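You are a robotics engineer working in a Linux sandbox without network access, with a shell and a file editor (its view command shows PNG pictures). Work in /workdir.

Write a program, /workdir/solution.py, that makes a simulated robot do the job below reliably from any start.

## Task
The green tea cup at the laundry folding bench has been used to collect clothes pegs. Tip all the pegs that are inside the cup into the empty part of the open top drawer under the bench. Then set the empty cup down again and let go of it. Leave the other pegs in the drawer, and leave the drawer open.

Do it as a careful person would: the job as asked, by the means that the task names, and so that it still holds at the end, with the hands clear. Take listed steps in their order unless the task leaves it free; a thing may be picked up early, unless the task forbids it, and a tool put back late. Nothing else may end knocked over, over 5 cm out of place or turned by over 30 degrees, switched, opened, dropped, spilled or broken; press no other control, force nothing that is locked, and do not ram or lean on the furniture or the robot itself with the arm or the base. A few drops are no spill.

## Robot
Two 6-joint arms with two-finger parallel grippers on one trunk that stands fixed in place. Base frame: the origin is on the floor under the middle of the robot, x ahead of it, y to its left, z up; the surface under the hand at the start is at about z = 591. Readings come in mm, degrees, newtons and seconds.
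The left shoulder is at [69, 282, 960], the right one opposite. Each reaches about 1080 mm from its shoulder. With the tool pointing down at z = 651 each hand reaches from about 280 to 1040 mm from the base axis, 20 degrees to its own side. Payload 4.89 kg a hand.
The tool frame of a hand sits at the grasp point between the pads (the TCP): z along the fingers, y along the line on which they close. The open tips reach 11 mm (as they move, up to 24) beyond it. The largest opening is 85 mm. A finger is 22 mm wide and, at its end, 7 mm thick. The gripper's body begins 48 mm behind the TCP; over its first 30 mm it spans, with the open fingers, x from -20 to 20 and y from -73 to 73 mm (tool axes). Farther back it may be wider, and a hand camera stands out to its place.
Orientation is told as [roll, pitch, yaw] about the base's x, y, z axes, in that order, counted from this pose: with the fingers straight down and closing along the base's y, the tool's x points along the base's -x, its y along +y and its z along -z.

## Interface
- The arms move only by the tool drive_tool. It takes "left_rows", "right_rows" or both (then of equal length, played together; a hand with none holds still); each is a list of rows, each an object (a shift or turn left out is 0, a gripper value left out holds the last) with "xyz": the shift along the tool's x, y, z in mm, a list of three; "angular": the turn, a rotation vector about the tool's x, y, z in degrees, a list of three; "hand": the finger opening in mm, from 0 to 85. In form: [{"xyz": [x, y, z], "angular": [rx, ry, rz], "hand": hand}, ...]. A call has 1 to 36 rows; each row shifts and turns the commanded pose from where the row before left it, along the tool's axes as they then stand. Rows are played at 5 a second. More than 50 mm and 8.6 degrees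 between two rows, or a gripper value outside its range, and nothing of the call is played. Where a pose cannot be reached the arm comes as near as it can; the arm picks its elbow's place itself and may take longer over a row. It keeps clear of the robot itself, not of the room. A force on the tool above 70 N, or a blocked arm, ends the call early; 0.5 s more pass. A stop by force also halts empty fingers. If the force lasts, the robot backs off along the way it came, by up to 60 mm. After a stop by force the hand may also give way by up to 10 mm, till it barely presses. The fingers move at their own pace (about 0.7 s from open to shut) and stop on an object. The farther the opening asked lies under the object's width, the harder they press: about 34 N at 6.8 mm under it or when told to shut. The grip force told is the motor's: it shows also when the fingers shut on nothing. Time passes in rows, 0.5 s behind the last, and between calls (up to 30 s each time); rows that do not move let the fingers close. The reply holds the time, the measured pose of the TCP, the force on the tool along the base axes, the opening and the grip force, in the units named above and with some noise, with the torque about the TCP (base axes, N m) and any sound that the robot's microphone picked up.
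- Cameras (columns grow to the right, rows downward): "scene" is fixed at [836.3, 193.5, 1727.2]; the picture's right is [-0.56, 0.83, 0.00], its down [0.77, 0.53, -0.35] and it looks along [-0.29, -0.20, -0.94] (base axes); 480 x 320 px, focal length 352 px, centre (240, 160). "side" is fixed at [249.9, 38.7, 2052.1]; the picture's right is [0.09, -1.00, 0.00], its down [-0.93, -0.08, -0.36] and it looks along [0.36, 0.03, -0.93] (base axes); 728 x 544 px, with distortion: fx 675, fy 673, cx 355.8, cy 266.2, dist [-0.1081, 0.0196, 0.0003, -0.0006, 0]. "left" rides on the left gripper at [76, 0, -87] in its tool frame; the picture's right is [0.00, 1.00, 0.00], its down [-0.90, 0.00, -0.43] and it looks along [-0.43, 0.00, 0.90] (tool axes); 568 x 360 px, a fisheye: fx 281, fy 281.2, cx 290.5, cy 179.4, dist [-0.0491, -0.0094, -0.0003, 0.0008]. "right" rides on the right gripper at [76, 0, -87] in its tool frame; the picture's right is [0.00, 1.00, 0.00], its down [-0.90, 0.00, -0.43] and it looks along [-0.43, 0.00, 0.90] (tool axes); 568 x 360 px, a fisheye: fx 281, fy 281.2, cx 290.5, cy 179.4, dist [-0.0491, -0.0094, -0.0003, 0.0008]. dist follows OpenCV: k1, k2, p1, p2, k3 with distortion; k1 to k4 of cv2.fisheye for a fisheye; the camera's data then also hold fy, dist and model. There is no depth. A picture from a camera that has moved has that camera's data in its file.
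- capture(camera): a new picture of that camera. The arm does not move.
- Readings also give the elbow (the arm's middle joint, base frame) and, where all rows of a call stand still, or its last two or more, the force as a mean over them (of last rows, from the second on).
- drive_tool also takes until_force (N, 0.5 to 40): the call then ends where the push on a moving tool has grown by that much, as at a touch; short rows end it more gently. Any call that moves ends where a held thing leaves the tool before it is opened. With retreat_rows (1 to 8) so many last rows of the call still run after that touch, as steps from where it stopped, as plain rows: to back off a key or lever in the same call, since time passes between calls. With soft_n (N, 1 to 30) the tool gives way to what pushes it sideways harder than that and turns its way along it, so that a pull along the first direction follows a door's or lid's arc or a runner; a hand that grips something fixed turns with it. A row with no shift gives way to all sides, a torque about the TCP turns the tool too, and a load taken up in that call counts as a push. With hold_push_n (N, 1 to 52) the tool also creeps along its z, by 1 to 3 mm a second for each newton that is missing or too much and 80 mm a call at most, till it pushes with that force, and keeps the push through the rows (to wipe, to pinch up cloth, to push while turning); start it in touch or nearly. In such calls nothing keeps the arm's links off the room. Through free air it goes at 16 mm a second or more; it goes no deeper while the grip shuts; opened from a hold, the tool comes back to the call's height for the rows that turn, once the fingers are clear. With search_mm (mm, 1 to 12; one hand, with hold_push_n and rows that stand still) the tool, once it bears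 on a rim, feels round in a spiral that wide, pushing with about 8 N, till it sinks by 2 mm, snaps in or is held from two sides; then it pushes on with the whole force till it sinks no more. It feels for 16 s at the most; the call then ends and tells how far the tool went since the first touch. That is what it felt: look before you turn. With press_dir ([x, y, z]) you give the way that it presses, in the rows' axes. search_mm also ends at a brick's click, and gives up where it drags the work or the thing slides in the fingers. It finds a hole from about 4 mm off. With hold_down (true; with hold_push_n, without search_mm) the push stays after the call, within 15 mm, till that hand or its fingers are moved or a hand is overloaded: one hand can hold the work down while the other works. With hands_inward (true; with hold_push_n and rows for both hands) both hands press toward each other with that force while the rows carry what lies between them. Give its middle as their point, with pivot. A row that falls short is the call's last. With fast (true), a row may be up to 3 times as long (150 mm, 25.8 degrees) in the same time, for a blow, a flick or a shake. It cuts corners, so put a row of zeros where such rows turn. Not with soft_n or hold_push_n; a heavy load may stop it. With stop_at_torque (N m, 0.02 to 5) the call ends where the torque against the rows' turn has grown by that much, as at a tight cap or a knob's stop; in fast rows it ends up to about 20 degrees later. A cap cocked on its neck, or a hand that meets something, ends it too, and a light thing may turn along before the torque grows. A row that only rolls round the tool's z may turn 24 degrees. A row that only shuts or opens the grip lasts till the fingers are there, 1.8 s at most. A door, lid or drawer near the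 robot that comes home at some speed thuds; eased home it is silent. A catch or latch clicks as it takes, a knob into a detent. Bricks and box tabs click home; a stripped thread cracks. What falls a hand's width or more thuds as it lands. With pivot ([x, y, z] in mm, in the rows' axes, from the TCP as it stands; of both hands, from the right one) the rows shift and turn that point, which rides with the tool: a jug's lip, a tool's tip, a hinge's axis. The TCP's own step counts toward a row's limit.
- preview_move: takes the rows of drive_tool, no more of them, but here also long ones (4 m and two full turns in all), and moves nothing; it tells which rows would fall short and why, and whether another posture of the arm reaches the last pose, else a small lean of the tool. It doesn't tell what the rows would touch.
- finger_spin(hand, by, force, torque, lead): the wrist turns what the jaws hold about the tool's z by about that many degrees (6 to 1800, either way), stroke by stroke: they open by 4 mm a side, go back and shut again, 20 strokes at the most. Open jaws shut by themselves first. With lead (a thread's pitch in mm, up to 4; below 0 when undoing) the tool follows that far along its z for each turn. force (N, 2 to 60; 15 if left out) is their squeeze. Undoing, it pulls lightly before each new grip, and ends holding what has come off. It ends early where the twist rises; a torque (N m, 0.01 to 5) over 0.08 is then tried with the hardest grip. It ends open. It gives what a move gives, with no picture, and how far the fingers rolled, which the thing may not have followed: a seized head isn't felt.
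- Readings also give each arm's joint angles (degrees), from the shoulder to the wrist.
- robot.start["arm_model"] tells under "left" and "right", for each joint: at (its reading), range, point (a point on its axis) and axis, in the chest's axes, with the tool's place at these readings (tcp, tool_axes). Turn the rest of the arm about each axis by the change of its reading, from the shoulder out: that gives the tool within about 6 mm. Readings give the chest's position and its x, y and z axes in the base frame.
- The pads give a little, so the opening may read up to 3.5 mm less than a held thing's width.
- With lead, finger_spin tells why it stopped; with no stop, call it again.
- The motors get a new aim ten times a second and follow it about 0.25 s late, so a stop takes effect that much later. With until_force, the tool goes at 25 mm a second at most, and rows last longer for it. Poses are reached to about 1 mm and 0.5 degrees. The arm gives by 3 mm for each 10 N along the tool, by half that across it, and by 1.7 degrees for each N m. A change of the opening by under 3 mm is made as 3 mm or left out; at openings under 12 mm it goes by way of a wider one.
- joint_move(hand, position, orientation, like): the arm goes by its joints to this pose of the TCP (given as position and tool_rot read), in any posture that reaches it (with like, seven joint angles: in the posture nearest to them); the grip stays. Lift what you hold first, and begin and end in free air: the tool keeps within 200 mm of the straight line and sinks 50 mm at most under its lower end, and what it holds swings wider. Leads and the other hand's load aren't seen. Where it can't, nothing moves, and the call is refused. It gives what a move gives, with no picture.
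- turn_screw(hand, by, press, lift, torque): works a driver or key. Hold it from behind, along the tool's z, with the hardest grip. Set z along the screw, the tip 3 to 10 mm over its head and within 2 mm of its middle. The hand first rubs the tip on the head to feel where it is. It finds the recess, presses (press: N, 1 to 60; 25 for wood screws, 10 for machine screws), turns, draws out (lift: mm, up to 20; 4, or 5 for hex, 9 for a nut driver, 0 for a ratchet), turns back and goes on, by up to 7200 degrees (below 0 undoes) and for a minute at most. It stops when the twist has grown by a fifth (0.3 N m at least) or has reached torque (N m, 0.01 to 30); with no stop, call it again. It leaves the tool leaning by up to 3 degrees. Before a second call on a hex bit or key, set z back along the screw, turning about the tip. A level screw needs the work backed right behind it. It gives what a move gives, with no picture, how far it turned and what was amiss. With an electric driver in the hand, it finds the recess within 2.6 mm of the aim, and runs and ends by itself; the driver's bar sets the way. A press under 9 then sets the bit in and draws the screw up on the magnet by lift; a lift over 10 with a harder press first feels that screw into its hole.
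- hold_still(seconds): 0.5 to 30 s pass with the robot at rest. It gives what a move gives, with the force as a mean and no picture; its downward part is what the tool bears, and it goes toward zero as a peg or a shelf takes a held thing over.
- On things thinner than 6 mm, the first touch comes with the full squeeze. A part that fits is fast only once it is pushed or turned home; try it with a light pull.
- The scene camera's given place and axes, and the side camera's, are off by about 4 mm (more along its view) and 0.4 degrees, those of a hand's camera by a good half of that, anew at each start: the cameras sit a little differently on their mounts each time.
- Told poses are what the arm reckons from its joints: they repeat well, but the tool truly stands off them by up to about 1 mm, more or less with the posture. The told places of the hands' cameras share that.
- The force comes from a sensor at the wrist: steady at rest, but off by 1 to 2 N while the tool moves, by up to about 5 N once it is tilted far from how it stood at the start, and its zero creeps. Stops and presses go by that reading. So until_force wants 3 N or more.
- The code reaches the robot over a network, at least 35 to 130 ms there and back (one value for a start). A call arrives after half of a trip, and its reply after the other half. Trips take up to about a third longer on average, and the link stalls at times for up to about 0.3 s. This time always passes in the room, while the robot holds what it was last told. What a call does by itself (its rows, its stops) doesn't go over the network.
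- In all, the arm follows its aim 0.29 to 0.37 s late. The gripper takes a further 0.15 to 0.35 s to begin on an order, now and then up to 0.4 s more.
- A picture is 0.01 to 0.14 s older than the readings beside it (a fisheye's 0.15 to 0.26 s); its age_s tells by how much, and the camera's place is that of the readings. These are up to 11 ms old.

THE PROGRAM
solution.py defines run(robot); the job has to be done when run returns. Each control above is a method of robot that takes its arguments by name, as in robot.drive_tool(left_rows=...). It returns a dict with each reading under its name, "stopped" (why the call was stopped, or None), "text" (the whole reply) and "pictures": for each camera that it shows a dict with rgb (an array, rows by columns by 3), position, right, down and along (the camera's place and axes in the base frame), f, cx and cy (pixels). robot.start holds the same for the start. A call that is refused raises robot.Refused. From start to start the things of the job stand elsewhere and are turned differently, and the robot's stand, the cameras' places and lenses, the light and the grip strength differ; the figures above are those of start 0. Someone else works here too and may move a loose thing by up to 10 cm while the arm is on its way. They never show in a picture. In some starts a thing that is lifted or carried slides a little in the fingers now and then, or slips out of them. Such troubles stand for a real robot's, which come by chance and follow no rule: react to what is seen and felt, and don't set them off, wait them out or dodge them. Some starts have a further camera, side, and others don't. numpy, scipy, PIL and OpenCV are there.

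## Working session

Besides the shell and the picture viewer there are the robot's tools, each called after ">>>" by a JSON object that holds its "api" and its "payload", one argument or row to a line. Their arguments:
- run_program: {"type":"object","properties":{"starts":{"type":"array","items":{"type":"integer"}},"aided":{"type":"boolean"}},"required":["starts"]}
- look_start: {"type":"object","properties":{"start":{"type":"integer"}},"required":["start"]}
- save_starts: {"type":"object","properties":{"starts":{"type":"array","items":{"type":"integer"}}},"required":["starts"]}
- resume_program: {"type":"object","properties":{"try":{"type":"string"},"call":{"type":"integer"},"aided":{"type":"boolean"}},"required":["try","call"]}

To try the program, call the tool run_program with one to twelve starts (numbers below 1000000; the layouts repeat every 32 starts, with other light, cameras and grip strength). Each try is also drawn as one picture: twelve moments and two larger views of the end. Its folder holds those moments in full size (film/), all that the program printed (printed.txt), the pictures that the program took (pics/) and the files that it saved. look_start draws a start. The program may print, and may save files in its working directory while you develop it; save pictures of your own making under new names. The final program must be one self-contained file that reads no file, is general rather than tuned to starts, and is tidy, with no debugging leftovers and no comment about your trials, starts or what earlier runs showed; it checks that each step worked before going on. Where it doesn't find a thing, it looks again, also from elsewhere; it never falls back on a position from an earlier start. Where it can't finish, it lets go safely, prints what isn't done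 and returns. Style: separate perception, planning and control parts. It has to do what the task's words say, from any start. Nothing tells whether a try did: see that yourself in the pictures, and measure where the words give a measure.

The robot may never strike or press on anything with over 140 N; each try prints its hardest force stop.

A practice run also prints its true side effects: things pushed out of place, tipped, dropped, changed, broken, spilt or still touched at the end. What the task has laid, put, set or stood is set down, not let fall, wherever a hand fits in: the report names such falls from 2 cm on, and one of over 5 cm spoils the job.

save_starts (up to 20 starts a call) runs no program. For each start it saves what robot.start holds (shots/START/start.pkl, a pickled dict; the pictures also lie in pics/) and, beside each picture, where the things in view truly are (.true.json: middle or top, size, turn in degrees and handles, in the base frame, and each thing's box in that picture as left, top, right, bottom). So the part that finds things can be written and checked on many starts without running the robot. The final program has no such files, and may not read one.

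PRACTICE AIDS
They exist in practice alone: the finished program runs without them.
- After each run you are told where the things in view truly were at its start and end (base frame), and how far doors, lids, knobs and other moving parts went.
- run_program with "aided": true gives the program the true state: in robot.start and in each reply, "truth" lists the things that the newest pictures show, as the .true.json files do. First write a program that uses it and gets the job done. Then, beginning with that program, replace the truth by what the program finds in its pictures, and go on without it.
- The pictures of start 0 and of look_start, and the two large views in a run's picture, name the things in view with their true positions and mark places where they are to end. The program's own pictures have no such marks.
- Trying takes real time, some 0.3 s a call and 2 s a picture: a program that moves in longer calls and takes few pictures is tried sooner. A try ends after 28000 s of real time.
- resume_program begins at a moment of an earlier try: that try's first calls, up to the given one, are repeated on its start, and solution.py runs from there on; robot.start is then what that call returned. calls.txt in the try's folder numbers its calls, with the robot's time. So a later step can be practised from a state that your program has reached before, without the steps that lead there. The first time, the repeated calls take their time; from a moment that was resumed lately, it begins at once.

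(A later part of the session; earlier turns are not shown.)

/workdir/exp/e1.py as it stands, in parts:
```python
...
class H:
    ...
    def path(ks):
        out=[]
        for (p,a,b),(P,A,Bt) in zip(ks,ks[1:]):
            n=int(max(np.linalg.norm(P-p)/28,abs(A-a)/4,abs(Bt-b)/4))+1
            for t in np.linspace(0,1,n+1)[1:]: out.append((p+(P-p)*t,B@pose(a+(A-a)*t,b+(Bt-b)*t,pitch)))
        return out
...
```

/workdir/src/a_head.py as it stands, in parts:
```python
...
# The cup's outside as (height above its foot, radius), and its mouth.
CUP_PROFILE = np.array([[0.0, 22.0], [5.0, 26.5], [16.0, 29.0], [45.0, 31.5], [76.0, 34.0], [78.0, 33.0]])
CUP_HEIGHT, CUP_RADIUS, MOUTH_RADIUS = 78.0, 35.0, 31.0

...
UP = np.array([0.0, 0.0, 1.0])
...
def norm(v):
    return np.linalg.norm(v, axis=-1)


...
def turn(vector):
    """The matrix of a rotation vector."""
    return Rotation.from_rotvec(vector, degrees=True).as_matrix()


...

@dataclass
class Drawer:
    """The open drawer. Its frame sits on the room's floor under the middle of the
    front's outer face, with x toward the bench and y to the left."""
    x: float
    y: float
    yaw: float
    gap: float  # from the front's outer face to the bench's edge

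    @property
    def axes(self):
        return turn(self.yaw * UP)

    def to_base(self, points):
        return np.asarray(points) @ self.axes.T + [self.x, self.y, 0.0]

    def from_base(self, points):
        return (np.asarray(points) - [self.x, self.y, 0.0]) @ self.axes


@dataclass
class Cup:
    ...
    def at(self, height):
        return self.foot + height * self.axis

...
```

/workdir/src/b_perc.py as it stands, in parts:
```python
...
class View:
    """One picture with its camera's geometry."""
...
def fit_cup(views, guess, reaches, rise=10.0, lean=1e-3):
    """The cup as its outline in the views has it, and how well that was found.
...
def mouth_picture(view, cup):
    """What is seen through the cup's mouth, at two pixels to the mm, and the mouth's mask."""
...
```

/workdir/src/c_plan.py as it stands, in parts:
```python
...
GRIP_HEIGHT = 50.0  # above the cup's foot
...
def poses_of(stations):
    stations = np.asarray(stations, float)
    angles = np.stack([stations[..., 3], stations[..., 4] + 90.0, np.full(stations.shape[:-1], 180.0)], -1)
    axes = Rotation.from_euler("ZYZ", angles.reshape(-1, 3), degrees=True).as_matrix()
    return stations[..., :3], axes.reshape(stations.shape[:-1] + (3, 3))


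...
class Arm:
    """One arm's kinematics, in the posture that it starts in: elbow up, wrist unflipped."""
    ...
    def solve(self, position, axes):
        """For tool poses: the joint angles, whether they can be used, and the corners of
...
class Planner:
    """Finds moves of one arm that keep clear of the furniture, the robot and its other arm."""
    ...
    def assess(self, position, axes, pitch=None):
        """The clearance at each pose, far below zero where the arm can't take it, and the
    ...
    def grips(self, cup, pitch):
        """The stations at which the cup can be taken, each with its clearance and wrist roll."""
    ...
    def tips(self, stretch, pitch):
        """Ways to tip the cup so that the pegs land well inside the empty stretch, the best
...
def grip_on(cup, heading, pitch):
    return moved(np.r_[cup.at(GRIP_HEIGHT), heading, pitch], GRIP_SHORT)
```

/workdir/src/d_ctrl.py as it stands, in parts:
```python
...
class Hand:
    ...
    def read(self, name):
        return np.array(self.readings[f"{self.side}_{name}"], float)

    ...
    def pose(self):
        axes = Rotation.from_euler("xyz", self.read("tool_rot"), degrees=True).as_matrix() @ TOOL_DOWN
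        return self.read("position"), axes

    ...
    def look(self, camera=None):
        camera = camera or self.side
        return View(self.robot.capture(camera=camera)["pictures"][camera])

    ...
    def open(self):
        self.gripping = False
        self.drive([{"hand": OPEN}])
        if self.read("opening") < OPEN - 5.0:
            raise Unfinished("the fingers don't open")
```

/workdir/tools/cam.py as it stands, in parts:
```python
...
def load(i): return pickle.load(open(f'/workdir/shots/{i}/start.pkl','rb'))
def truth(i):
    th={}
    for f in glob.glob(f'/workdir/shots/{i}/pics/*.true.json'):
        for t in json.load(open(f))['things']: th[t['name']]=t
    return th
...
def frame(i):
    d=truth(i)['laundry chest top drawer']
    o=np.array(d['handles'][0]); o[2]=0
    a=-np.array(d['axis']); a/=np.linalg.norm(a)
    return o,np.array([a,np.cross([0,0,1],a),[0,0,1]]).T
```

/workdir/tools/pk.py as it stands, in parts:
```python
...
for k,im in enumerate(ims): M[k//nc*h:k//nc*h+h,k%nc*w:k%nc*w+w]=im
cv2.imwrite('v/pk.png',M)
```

```bash
cd /workdir && cat > tools/pm.py <<'EOF'
import pickle,sys,numpy as np,cv2,glob
# usage: pm.py ncols scale files...
nc=int(sys.argv[1]); sc=float(sys.argv[2]); ims=[]; w,h=int(568*sc),int(360*sc)
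for f in sys.argv[3:]:
    r=pickle.load(open(f,'rb')); im=r['reply']['pictures'][r['cam']]['rgb'][...,::-1]; im=cv2.resize(im,(w,h),interpolation=cv2.INTER_AREA).copy()
    cv2.putText(im,f[-22:-4],(5,14),0,0.45,(0,0,255),1); ims.append(im)
nr=(len(ims)+nc-1)//nc
M=np.zeros((h*nr,w*nc,3),np.uint8)
for k,im in enumerate(ims): M[k//nc*h:k//nc*h+h,k%nc*w:k%nc*w+w]=im
cv2.imwrite('v/pk.png',M)
EOF
F=""; for s in 6 7 8 9 10 11 12 13 14 15 25 28; do F="$F $(ls runs/009_start$s/0*.pkl | sed -n 7p)"; done; python3 tools/pm.py 4 0.75 $F
python3 - <<'EOF'
import pickle,glob,numpy as np,sys
sys.path.insert(0,'tools'); from cam import frame
for s in (6,7,8,9,10,11,12,13,14,15,25,28):
    o,B=frame(s); fs=sorted(glob.glob(f'runs/009_start{s}/0*.pkl'))
    out=[]
    for f in (fs[6],fs[-1]):
        r=pickle.load(open(f,'rb'))
        out.append([((np.array(t['centre'])-o)@B-[28,0,0]).round().tolist() for t in r['reply']['truth'] if t['name']=='clothes peg' and ((np.array(t['centre'])-o)@B)[1]<0][:2])
    print(s,out)
EOF
```

```text
6 [[[191.0, -137.0, 596.0], [188.0, -141.0, 596.0]], [[191.0, -137.0, 596.0], [188.0, -141.0, 596.0]]]
7 [[[190.0, -163.0, 596.0], [186.0, -166.0, 596.0]], [[190.0, -163.0, 596.0], [186.0, -166.0, 596.0]]]
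8 [[[154.0, -71.0, 596.0], [149.0, -73.0, 596.0]], [[154.0, -71.0, 596.0], [149.0, -73.0, 596.0]]]
9 [[[142.0, -63.0, 733.0], [137.0, -63.0, 731.0]], [[173.0, -134.0, 596.0], [167.0, -134.0, 597.0]]]
10 [[[116.0, -123.0, 596.0], [115.0, -119.0, 596.0]], [[116.0, -123.0, 596.0], [115.0, -119.0, 596.0]]]
11 [[[160.0, -62.0, 596.0], [155.0, -63.0, 596.0]], [[160.0, -62.0, 596.0], [155.0, -63.0, 596.0]]]
12 [[[145.0, -94.0, 596.0], [143.0, -89.0, 596.0]], [[143.0, -89.0, 596.0]]]
13 [[[194.0, -177.0, 596.0], [194.0, -175.0, 593.0]], [[194.0, -177.0, 596.0], [194.0, -175.0, 593.0]]]
14 [[[138.0, -129.0, 602.0], [138.0, -129.0, 606.0]], [[138.0, -129.0, 602.0], [138.0, -129.0, 606.0]]]
15 [[[180.0, -132.0, 596.0], [185.0, -131.0, 596.0]], [[180.0, -132.0, 596.0], [185.0, -131.0, 596.0]]]
25 [[[184.0, -135.0, 596.0], [184.0, -134.0, 593.0]], [[184.0, -134.0, 593.0]]]
28 [[], []]
```

View /workdir/v/pk.png

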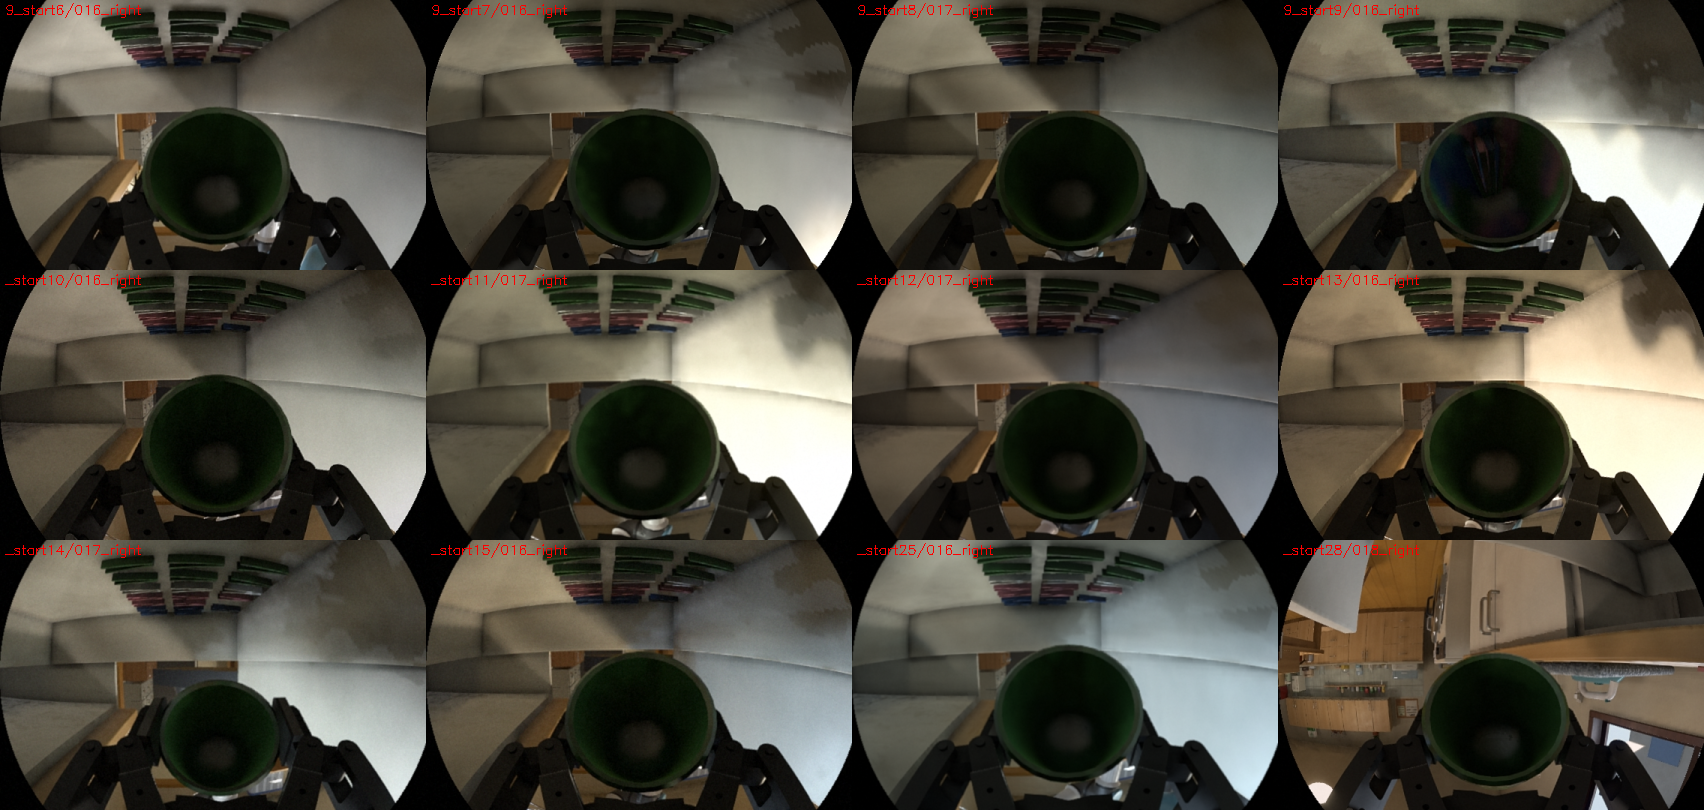

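```bash
cd /workdir && cat > tools/data.py <<'EOF'
import pickle,glob,numpy as np
from scipy.spatial.transform import Rotation
def shots(pattern):
    for f in sorted(glob.glob(pattern)):
        r=pickle.load(open(f,'rb')); t=r['readings']; c=r['cam']; sd=c if c in('left','right') else 'right'
        R=Rotation.from_euler('xyz',t[sd+'_tool_rot'],degrees=True).as_matrix()@np.diag([-1.,1,-1]); p=np.array(t[sd+'_position'])
        cup=[x for x in r['reply'].get('truth',[]) if x['name']=='tea cup']
        yield dict(f=f,cam=c,pic=r['reply']['pictures'][c],pose=(p,R),open=t[sd+'_opening'],cup=cup[0] if cup else None,truth=r['reply'].get('truth',[]),dip=np.degrees(np.arctan2(-R[2,2],R[2,0]))%360)
EOF
cat > tools/t15.py <<'EOF'
import sys,time; sys.path.insert(0,'tools')
from data import shots
exec(open('src/a_head.py').read()+open('src/b_perc.py').read())
np.set_printoptions(precision=2,suppress=True,linewidth=200)
D=[]
for s in shots('runs/00[49]_*/0*.pkl'):
    if s['open']>80 and s['cup'] and s['dip']<60:
        c=Cup(np.array(s['cup']['centre'])-39*UP,UP); D.append((View(s['pic']),c,s['pose'][1],((c.at(50)-s['pose'][0])@s['pose'][1])[2]))
print(len(D))
def ev(P,show=False):
    global CUP_PROFILE
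    CUP_PROFILE=np.array(P,float); E=[]
    for v,c,R,d in D:
        f,fd=fit_cup([v],c,(8,5,3)); E.append([*((f.foot-c.foot)@R),fd[0],d])
    E=np.array(E)
    out=[]
    for lo,hi in((-20,30),(30,100),(100,200)):
        m=(E[:,4]>lo)&(E[:,4]<hi); out.append(np.r_[E[m,:4].mean(0),E[m,:3].std(0)])
    print(P); print(np.array(out),flush=True)
ev([[0,22],[5,26.5],[16,29],[45,31.5],[76,34],[78,33]])
ev([[0,22],[5,27.5],[16,30],[45,32],[76,34.6],[78,33.5]])
ev([[0,20],[6,27.5],[16,30.5],[45,32],[76,34.6],[78,33.5]])
ev([[0,24],[6,28.5],[16,30.5],[45,32],[76,34.6],[78,33.5]])
ev([[2,22],[8,28],[18,30.5],[45,32],[76,34.6],[78,33.5]])
ev([[2,22],[8,28],[18,30.5],[45,32],[76,35],[78,33.5]])
EOF
OMP_NUM_THREADS=1 python3 tools/t15.py
```

```text
65
[[0, 22], [5, 26.5], [16, 29], [45, 31.5], [76, 34], [78, 33]]
[[ 1.66  0.11 -0.16  0.92  1.13  0.97  3.1 ]
 [ 1.55  0.05 -0.53  0.77  1.16  1.03  3.1 ]
 [ 0.74 -0.1   1.45  0.72  1.61  1.21  3.49]]
[[0, 22], [5, 27.5], [16, 30], [45, 32], [76, 34.6], [78, 33.5]]
[[ 0.85  0.1   1.09  0.92  1.12  0.97  3.09]
 [ 0.7   0.02  2.04  0.76  1.14  1.01  3.01]
 [-0.26  0.04  4.53  0.75  1.46  1.26  3.03]]
[[0, 20], [6, 27.5], [16, 30.5], [45, 32], [76, 34.6], [78, 33.5]]
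[[ 0.85  0.1   1.09  0.92  1.11  0.97  3.09]
 [ 0.81  0.05  1.32  0.77  1.17  1.05  2.88]
 [-0.08  0.12  3.8   0.74  1.41  1.27  3.01]]
[[0, 24], [6, 28.5], [16, 30.5], [45, 32], [76, 34.6], [78, 33.5]]
[[ 0.85  0.1   1.09  0.92  1.11  0.97  3.09]
 [ 0.63  0.08  2.64  0.8   1.19  1.03  2.72]
 [-0.49  0.12  5.78  0.77  1.51  1.26  3.17]]
[[2, 22], [8, 28], [18, 30.5], [45, 32], [76, 34.6], [78, 33.5]]
[[0.85 0.1  1.09 0.92 1.11 0.97 3.08]
 [0.84 0.01 1.03 0.76 1.19 1.04 3.06]
 [0.19 0.17 2.66 0.74 1.34 1.12 2.94]]
[[2, 22], [8, 28], [18, 30.5], [45, 32], [76, 35], [78, 33.5]]
[[ 0.57  0.09  1.82  0.89  1.13  0.98  3.12]
 [ 0.71 -0.07  1.29  0.73  1.17  1.07  3.03]
 [-0.27 -0.01  3.99  0.69  1.52  1.27  3.48]]
```

```bash
cd /workdir && python3 - <<'EOF'
s=open('src/a_head.py').read()
s=s.replace("[[0.0, 22.0], [5.0, 26.5], [16.0, 29.0], [45.0, 31.5], [76.0, 34.0], [78.0, 33.0]]","[[1.0, 21.0], [8.0, 28.0], [18.0, 30.5], [45.0, 32.0], [76.0, 34.5], [78.0, 33.5]]")
s=s.replace("78.0, 35.0, 31.0","78.0, 34.5, 30.5")
s+='''
@dataclass
class Hold:
    """How the cup sits in the fingers."""
    pitch: float  # the fingers' angle below level when the cup is upright
    height: float = GRIP_HEIGHT  # of the TCP above the cup's foot
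    ahead: float = 0.0  # how far the cup's axis lies beyond the TCP

    @classmethod
    def of(cls, cup, pose):
        foot, (x, _, z) = (cup.foot - pose[0]) @ pose[1], cup.axis @ pose[1]
        return cls(np.degrees(np.arctan2(-z, x)), -foot @ [x, 0.0, z], foot @ [-z, 0.0, x])

    def cup_at(self, pose=(np.zeros(3), np.eye(3))):
        """The cup with the tool at this pose; without one, in the tool's frame."""
        axis, _, forward = (pose[1] @ turn([0.0, self.pitch, 0.0])).T
        return Cup(pose[0] + self.ahead * forward - self.height * axis, axis)


'''
s=s.replace("78.0, 34.5, 30.5\n","78.0, 34.5, 30.5\nGRIP_HEIGHT = 50.0  # above the cup's foot\n")
open('src/a_head.py','w').write(s)
EOF
cat > tools/t16.py <<'EOF'
import sys,time; sys.path.insert(0,'tools')
from data import shots
exec(open('src/a_head.py').read()+open('src/b_perc.py').read())
np.set_printoptions(precision=1,suppress=True,linewidth=200)
ims=[]; last=None; rows=[]
for s in shots('runs/00[49]_*/0*.pkl'):
    if s['open']<75 and s['cup']:
        d=s['f'].split('/')[1]
        if d!=last: pitch=round(s['dip']); last=d; k=0; print(); print(d,end=' ')
        v=View(s['pic']); h0=Hold(pitch)
        c,fd=fit_cup([v],h0.cup_at(s['pose']),(40,24,12,6,3),rise=20.,lean=10.); h=Hold.of(c,s['pose'])
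        tp=s['dip']-s['cup']['tilt']
        err=(c.at(39)-s['cup']['centre'])@s['pose'][1]
        print(f"| p{h.pitch:.0f}({tp:.0f}) h{h.height:.0f} a{h.ahead:.0f} e{err[0]:.0f},{err[2]:.0f} f{fd[0]:.2f}",end=' ')
        rgb,m=mouth_picture(v,c)
        pegs=sum(1 for t in s['truth'] if 'peg' in t['name'] and norm(np.array(t['centre'])-s['cup']['centre'])<45)
        rows.append((d,k,rgb,m,pegs)); k+=1
import pickle; pickle.dump(rows,open('/tmp/mouth.pkl','wb'))
ims=[np.clip(255*((r[2]*r[3][...,None])/160)**0.6,0,255).astype(np.uint8)[...,::-1] for r in rows]
ims+=[ims[0]*0]*(-len(ims)%10)
cv2.imwrite('v/a.png',np.vstack([np.hstack(ims[k:k+10]) for k in range(0,len(ims),10)]))
EOF
OMP_NUM_THREADS=1 python3 tools/t16.py
```

```text
004_start1 | p32(31) h52 a4 e-2,-4 f0.93 | p31(33) h52 a4 e-3,-5 f0.78 | p34(33) h56 a7 e-6,-0 f0.75 | p32(34) h53 a7 e-2,-4 f0.83 | p33(31) h51 a11 e-1,-4 f0.80 
004_start3 | p23(31) h15 a-13 e27,-30 f0.02 | p31(32) h53 a5 e1,2 f0.92 | p31(32) h54 a6 e1,3 f0.93 | p34(35) h52 a7 e1,2 f0.85 | p35(29) h52 a7 e1,3 f0.95 
004_start4 | p32(32) h53 a6 e-0,1 f0.90 | p31(32) h53 a6 e-1,2 f0.90 | p32(32) h55 a7 e-1,4 f0.93 | p32(32) h53 a6 e-1,1 f0.90 | p32(32) h52 a6 e-0,1 f0.90 
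004_start5 | p36(32) h68 a6 e1,4 f0.95 | p39(32) h69 a6 e2,7 f0.90 | p33(32) h66 a5 e0,4 f0.88 | p39(32) h69 a6 e2,6 f0.95 | p35(32) h66 a5 e0,4 f0.75 
009_start10 | p28(29) h51 a1 e1,2 f0.93 | p30(31) h52 a2 e0,3 f0.87 | p33(35) h51 a4 e0,5 f0.88 | p36(41) h50 a3 e-1,2 f0.92 | p34(29) h46 a1 e1,3 f0.67 
009_start11 | p31(32) h50 a0 e2,-5 f0.92 | p30(32) h51 a0 e0,-6 f0.82 | p31(32) h55 a1 e-3,-2 f0.75 | p31(33) h51 a-0 e0,-6 f0.83 | p31(31) h50 a2 e1,-5 f0.95 
009_start12 | p30(31) h51 a0 e1,-2 f0.95 | p31(32) h51 a-1 e1,-4 f0.83 | p30(32) h52 a-2 e-1,-3 f0.87 | p31(32) h51 a-1 e0,-3 f0.92 | p30(31) h51 a0 e1,-3 f0.95 
009_start13 | p31(32) h51 a0 e1,-1 f0.90 | p31(32) h51 a-0 e0,-1 f0.87 | p36(32) h55 a1 e-2,4 f0.78 | p31(32) h51 a-0 e0,-2 f0.87 | p31(32) h51 a1 e1,-1 f0.90 
009_start14 | p25(25) h76 a3 e1,2 f0.75 | p31(29) h72 a-2 e3,0 f0.82 | p33(30) h73 a-1 e1,2 f0.77 | p24(41) h72 a1 e2,-8 f0.57 | p38(10) h72 a1 e1,-3 f0.73 
009_start15 | p30(32) h51 a-0 e1,-3 f0.90 | p31(32) h51 a-0 e0,-2 f0.90 | p30(33) h52 a-0 e-1,-2 f0.87 | p31(32) h51 a-0 e0,-3 f0.90 | p31(32) h51 a-0 e1,-3 f0.90 
009_start25 | p30(32) h50 a0 e-0,-1 f0.87 | p30(33) h51 a0 e-0,-1 f0.93 | p31(33) h53 a5 e-1,1 f0.97 | p33(36) h50 a5 e-0,-1 f0.88 | p33(29) h47 a2 e0,-1 f0.77 
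009_start28 | p27(28) h52 a2 e-0,4 f0.88 | p27(29) h53 a1 e-1,2 f0.87 | p30(29) h54 a1 e-1,4 f0.87 | p31(29) h55 a4 e-2,4 f0.92 | p28(26) h53 a7 e-0,3 f0.72 
009_start6 | p30(32) h52 a1 e-0,6 f0.95 | p29(32) h51 a0 e-0,3 f0.82 | p31(33) h53 a4 e-2,4 f0.93 | p30(33) h51 a3 e0,3 f0.90 | p31(31) h51 a4 e0,6 f0.95 
009_start7 | p32(32) h51 a2 e-1,-1 f0.97 | p31(32) h50 a1 e-1,-2 f0.87 | p31(32) h51 a1 e-3,-0 f0.85 | p31(32) h50 a1 e-2,-2 f0.87 | p32(31) h51 a2 e-0,-1 f0.93 
009_start8 | p31(32) h51 a1 e0,1 f0.92 | p30(32) h51 a0 e-0,-1 f0.90 | p30(32) h52 a-0 e-1,-2 f0.88 | p30(32) h51 a0 e0,-1 f0.88 | p31(32) h51 a1 e-0,1 f0.88 
009_start9 | p28(28) h51 a1 e-0,5 f0.93 | p27(28) h50 a-0 e-0,4 f0.83 | p27(28) h51 a-1 e-2,4 f0.87 | p27(28) h50 a0 e-0,4 f0.85 | p28(28) h51 a1 e1,6 f0.90 
```

View /workdir/v/a.png

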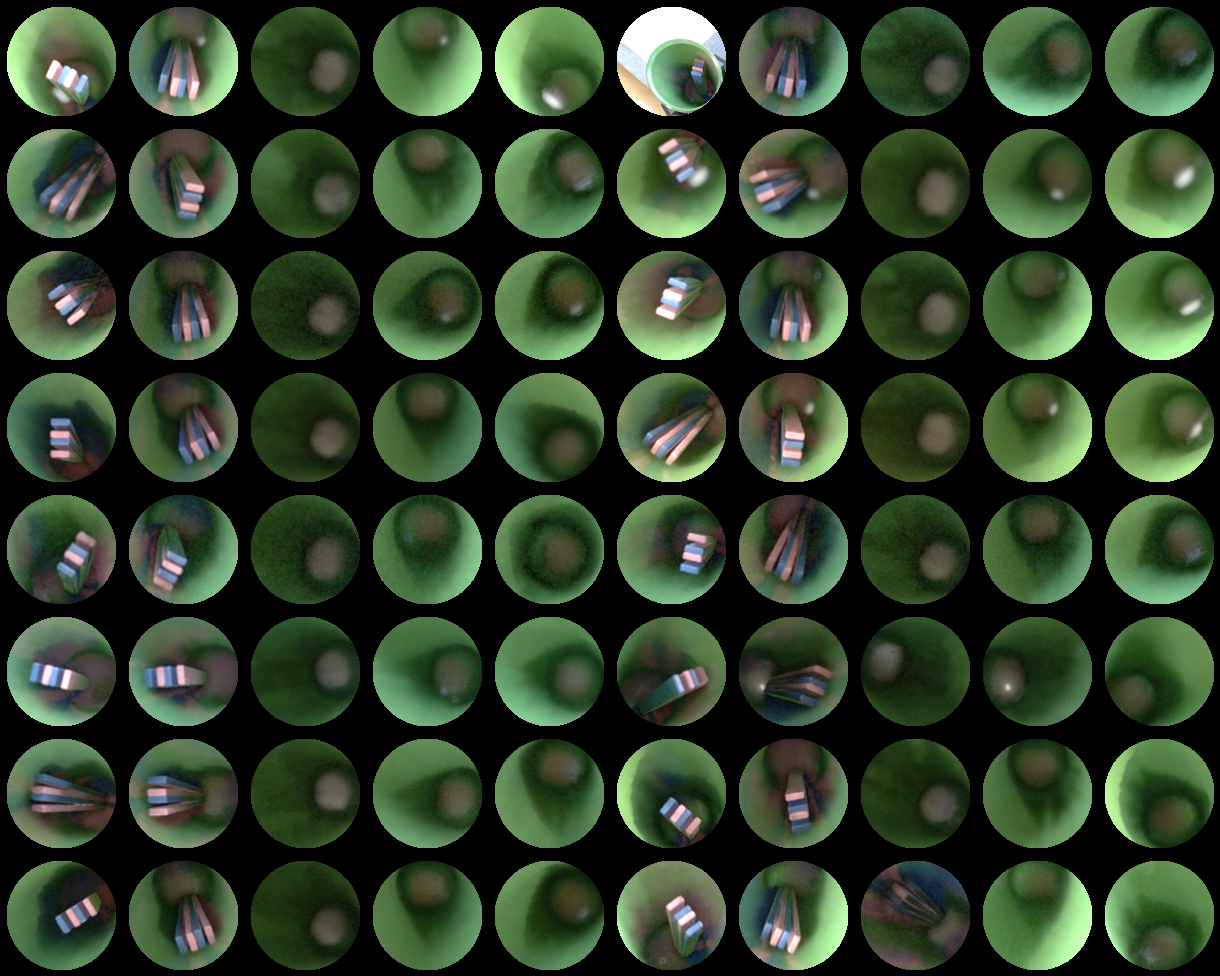

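```bash
cd /workdir && cat > tools/t17.py <<'EOF'
import pickle,numpy as np,cv2
np.set_printoptions(precision=3,suppress=True,linewidth=200)
rows=[r for k,r in enumerate(pickle.load(open('/tmp/mouth.pkl','rb'))) if k!=5]
full=np.array([r[1]<2 or (r[0]=='009_start9' and r[1]==2) for r in rows]); dark=np.array([r[1]==2 for r in rows])
G=lambda a,s:cv2.GaussianBlur(a,(0,0),s)
def report(name,f):
    v=np.array([f(r[2],r[3]) for r in rows])
    print(name,'full lit',np.sort(v[full&~dark])[:3],'full dark',v[full&dark],'| empty lit',np.sort(v[~full&~dark])[-3:],'empty dark',np.sort(v[~full&dark])[-3:])
for s1,s2 in((1.0,2.5),(1.5,3),(1.5,4)):
  for t in(0.05,0.08,0.12):
    def f(rgb,m):
        L=np.log(rgb+15); d=np.linalg.norm(G(L,s1)-G(L,s2),axis=-1); return (d[m]>t).mean()
    report(f'dog {s1},{s2},{t}',f)
for t in(0.1,0.2,0.3):
    def f(rgb,m):
        L=np.log(G(rgb,1.5)+8); return ((np.maximum(L[...,0],L[...,2])-L[...,1])[m]>t).mean()
    report(f'nongreen {t}',f)
for t in(0.0,0.05,0.1):
    def f(rgb,m):
        L=np.log(G(rgb,1.5)+8); return (((L[...,0]+L[...,2])/2-L[...,1])[m]>t).mean()
    report(f'magenta {t}',f)
for t in(0.004,0.007,0.01,0.015):
    def f(rgb,m):
        L=np.log(G(rgb.mean(-1),1.5)+12); gy,gx=np.gradient(L); a,b=np.gradient(gy); c=np.gradient(gx)[1]
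        r=np.hypot(G((a-c)/2,1),G(b,1)); return (r[m]>t).mean()
    report(f'ridge {t}',f)
EOF
python3 tools/t17.py
```

```text
dog 1.0,2.5,0.05 full lit [0.287 0.295 0.322] full dark [0.407] | empty lit [0.263 0.266 0.281] empty dark [0.249 0.26  0.278]
dog 1.0,2.5,0.08 full lit [0.18  0.185 0.209] full dark [0.197] | empty lit [0.105 0.118 0.133] empty dark [0.07  0.079 0.08 ]
dog 1.0,2.5,0.12 full lit [0.123 0.132 0.134] full dark [0.087] | empty lit [0.044 0.048 0.051] empty dark [0.015 0.017 0.018]
dog 1.5,3,0.05 full lit [0.314 0.339 0.34 ] full dark [0.396] | empty lit [0.257 0.263 0.284] empty dark [0.187 0.197 0.199]
dog 1.5,3,0.08 full lit [0.186 0.203 0.203] full dark [0.172] | empty lit [0.112 0.123 0.148] empty dark [0.067 0.07  0.08 ]
dog 1.5,3,0.12 full lit [0.121 0.126 0.133] full dark [0.063] | empty lit [0.052 0.054 0.056] empty dark [0.016 0.016 0.023]
dog 1.5,4,0.05 full lit [0.501 0.513 0.528] full dark [0.658] | empty lit [0.47  0.485 0.533] empty dark [0.373 0.397 0.4  ]
dog 1.5,4,0.08 full lit [0.342 0.354 0.372] full dark [0.406] | empty lit [0.285 0.302 0.31 ] empty dark [0.208 0.217 0.219]
dog 1.5,4,0.12 full lit [0.219 0.224 0.243] full dark [0.182] | empty lit [0.155 0.156 0.183] empty dark [0.101 0.101 0.124]
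nongreen 0.1 full lit [0.115 0.122 0.138] full dark [0.436] | empty lit [0.005 0.008 0.009] empty dark [0.    0.    0.088]
nongreen 0.2 full lit [0.091 0.092 0.092] full dark [0.288] | empty lit [0. 0. 0.] empty dark [0. 0. 0.]
nongreen 0.3 full lit [0.032 0.036 0.036] full dark [0.155] | empty lit [0. 0. 0.] empty dark [0. 0. 0.]
magenta 0.0 full lit [0.092 0.095 0.099] full dark [0.343] | empty lit [0. 0. 0.] empty dark [0. 0. 0.]
magenta 0.05 full lit [0.066 0.076 0.078] full dark [0.237] | empty lit [0. 0. 0.] empty dark [0. 0. 0.]
magenta 0.1 full lit [0.051 0.055 0.059] full dark [0.144] | empty lit [0. 0. 0.] empty dark [0. 0. 0.]
ridge 0.004 full lit [0.363 0.367 0.381] full dark [0.486] | empty lit [0.369 0.376 0.434] empty dark [0.359 0.368 0.39 ]
ridge 0.007 full lit [0.215 0.23  0.251] full dark [0.234] | empty lit [0.158 0.16  0.189] empty dark [0.094 0.097 0.115]
ridge 0.01 full lit [0.156 0.17  0.173] full dark [0.126] | empty lit [0.09  0.091 0.103] empty dark [0.043 0.047 0.052]
ridge 0.015 full lit [0.114 0.121 0.121] full dark [0.054] | empty lit [0.039 0.041 0.043] empty dark [0.01  0.012 0.015]
```

```bash
cd /workdir && cat > tools/t18.py <<'EOF'
import sys,time; sys.path.insert(0,'tools')
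from cam import load,truth,frame
exec(open('src/a_head.py').read()+open('src/b_perc.py').read()+open('src/c_plan.py').read())
np.set_printoptions(precision=0,suppress=True,linewidth=200)
i=28
s=load(i); o,B=frame(i); p=o+28*B[:,0]; d=Drawer(p[0],p[1],np.degrees(np.arctan2(B[1,0],B[0,0])),274.)
cup=Cup(np.array(truth(i)['tea cup']['centre'])-39*UP,UP)
for a,b in(('right','left'),('left','right')):
    arm=Arm(s,a); P=Planner(arm,Arm(s,b),d,cup); print(a,arm.base,arm.lengths,arm.offsets,arm.hand_length,norm((cup.foot-arm.base)[:2]))
    for pitch in(20,24,28,32):
        g=P.grips(cup,pitch); print(' pitch',pitch,[(int(x[0][3]),int(x[1]),int(x[2])) for x in g][::2])
        print('   tips',[(int(w[0][3]-d.yaw),int(c),int(k),arm.solve(*poses_of(w))[0][[0,-1],5].round()) for w,c,k in P.tips((-272,5),pitch)])
    for h in range(-50,50,8):
        st=grip_on(cup,h,28.); c,j=P.assess(*poses_of([st])); print('  ',h,c,j)
EOF
OMP_NUM_THREADS=1 python3 tools/t18.py
```

```text
right [  60. -420.  960.] [425. 392. 100.] [138.   7.   7. 134.] 242.0986 1065.2811835379428
 pitch 20 [(38, 16, 171)]
   tips [(-90, 29, 11, array([-104., -145.])), (-100, 20, 12, array([ -94., -135.])), (-80, 30, 12, array([-114., -152.])), (-110, 22, 18, array([ -83., -121.])), (-70, 20, 13, array([-125., -158.])), (100, 12, 39, array([47., 49.])), (110, 45, 59, array([37., 36.]))]
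 pitch 24 [(36, 16, 171), (40, 19, 169), (44, 22, 166), (48, 20, 163)]
   tips [(-90, 23, 11, array([-105., -149.])), (-100, 29, 17, array([ -95., -140.])), (-80, 31, 12, array([-115., -156.])), (-110, 26, 26, array([ -85., -128.])), (-70, 15, 13, array([-126., -161.])), (110, 41, 59, array([38., 34.]))]
 pitch 28 [(34, 16, 171), (38, 19, 168), (42, 22, 166), (46, 21, 163), (50, 19, 160)]
   tips [(-90, 19, 11, array([-105., -151.])), (-100, 23, 17, array([ -96., -144.])), (-80, 26, 12, array([-117., -159.])), (-110, 27, 26, array([ -86., -131.])), (-70, 12, 13, array([-127., -164.])), (110, 22, 59, array([39., 30.]))]
 pitch 32 [(32, 15, 171), (36, 19, 168), (40, 22, 166), (44, 21, 163), (48, 19, 159)]
   tips [(-90, 27, 16, array([-108., -157.])), (-100, 35, 25, array([ -98., -150.])), (-80, 30, 12, array([-118., -162.])), (-110, 17, 26, array([ -87., -137.])), (-70, 10, 13, array([-128., -167.]))]
   -50 [-1000.] [[  31.   87.   -0.  103.  151. -109.]]
   -42 [-1000.] [[  31.   88.   -0.  118.  147. -124.]]
   -34 [-1000.] [[  30.   89.   -0.  129.  143. -136.]]
   -26 [-1000.] [[  29.   90.   -0.  137.  136. -146.]]
   -18 [-1000.] [[  28.   90.   -0.  143.  129. -154.]]
   -10 [-1000.] [[  27.   91.   -0.  147.  122. -161.]]
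   -2 [-1000.] [[  25.   91.   -0.  150.  114. -167.]]
   6 [34.] [[  23.   84.   15.  160.  105. -172.]]
   14 [-1000.] [[  21.   80.   23.  165.   96. -177.]]
   22 [-1000.] [[ 19.  78.  27. 167.  87. 179.]]
   30 [-1000.] [[ 17.  78.  28. 167.  79. 174.]]
   38 [34.] [[ 15.  78.  26. 164.  70. 169.]]
   46 [34.] [[ 13.  80.  22. 160.  62. 163.]]
left [ 60. 420. 960.] [425. 392. 100.] [-138.   -7.   -7. -134.] 242.08170000000013 1015.2162331247467
 pitch 20 [(-74, 18, 130), (-70, 18, 137), (-66, 11, 143)]
   tips [(-100, 26, 14, array([149., 169.])), (-110, 24, 15, array([136., 164.])), (70, 25, 59, array([-33., -29.]))]
 pitch 24 [(-76, 17, 122), (-72, 21, 130), (-68, 24, 136), (-64, 26, 142), (-60, 25, 147), (-56, 21, 151), (-52, 18, 155), (-48, 15, 158), (-44, 13, 161), (-40, 12, 164), (-36, 10, 167), (2, 12, -171), (6, 14, -169), (10, 15, -167), (14, 17, -164), (18, 20, -161), (22, 21, -158), (26, 17, -155)]
   tips [(-110, 33, 21, array([137., 166.])), (100, 19, 58, array([-4., -3.])), (110, 29, 59, array([5., 3.]))]
 pitch 28 [(-76, 16, 119), (-72, 21, 126), (-68, 24, 133), (-64, 26, 138), (-60, 28, 143), (-56, 29, 148), (-52, 31, 152), (-48, 32, 156), (-44, 30, 159), (-40, 26, 162), (-36, 23, 165), (-32, 20, 168), (-28, 16, 170), (2, 17, -170), (6, 20, -168), (10, 23, -165), (14, 26, -162), (18, 25, -159), (22, 22, -156), (26, 18, -152)]
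   tips [(110, 17, 59, array([3., 2.]))]
 pitch 32 [(-74, 17, 121), (-70, 21, 127), (-66, 24, 133), (-62, 26, 138), (-58, 28, 143), (-54, 29, 147), (-50, 31, 151), (-46, 32, 155), (-42, 31, 159), (-38, 27, 162), (-34, 23, 165), (-30, 19, 168), (-26, 16, 171), (0, 16, -171), (4, 19, -168), (8, 23, -165), (12, 27, -162), (16, 26, -159), (20, 23, -155), (24, 20, -151)]
   tips [(110, 12, 59, array([4., 2.]))]
   -50 [34.] [[  4.  70.  42. 165.  51. 154.]]
   -42 [33.] [[  6.  69.  45. 171.  59. 161.]]
   -34 [30.] [[  8.  68.  48. 175.  67. 167.]]
   -26 [-1000.] [[ 10.  67.  49. 178.  76. 172.]]
   -18 [-1000.] [[ 12.  67.  49. 178.  84. 177.]]
   -10 [-1000.] [[  14.   68.   47.  178.   93. -178.]]
   -2 [-1000.] [[  16.   70.   44.  175.  102. -173.]]
   6 [34.] [[  18.   72.   40.  171.  111. -168.]]
   14 [34.] [[  20.   75.   33.  165.  119. -163.]]
   22 [34.] [[  21.   79.   23.  156.  127. -156.]]
   30 [-1000.] [[  23.   90.   -0.  139.  135. -148.]]
   38 [-1000.] [[  24.   89.   -0.  131.  141. -139.]]
   46 [-1000.] [[  24.   89.   -0.  121.  146. -127.]]
```

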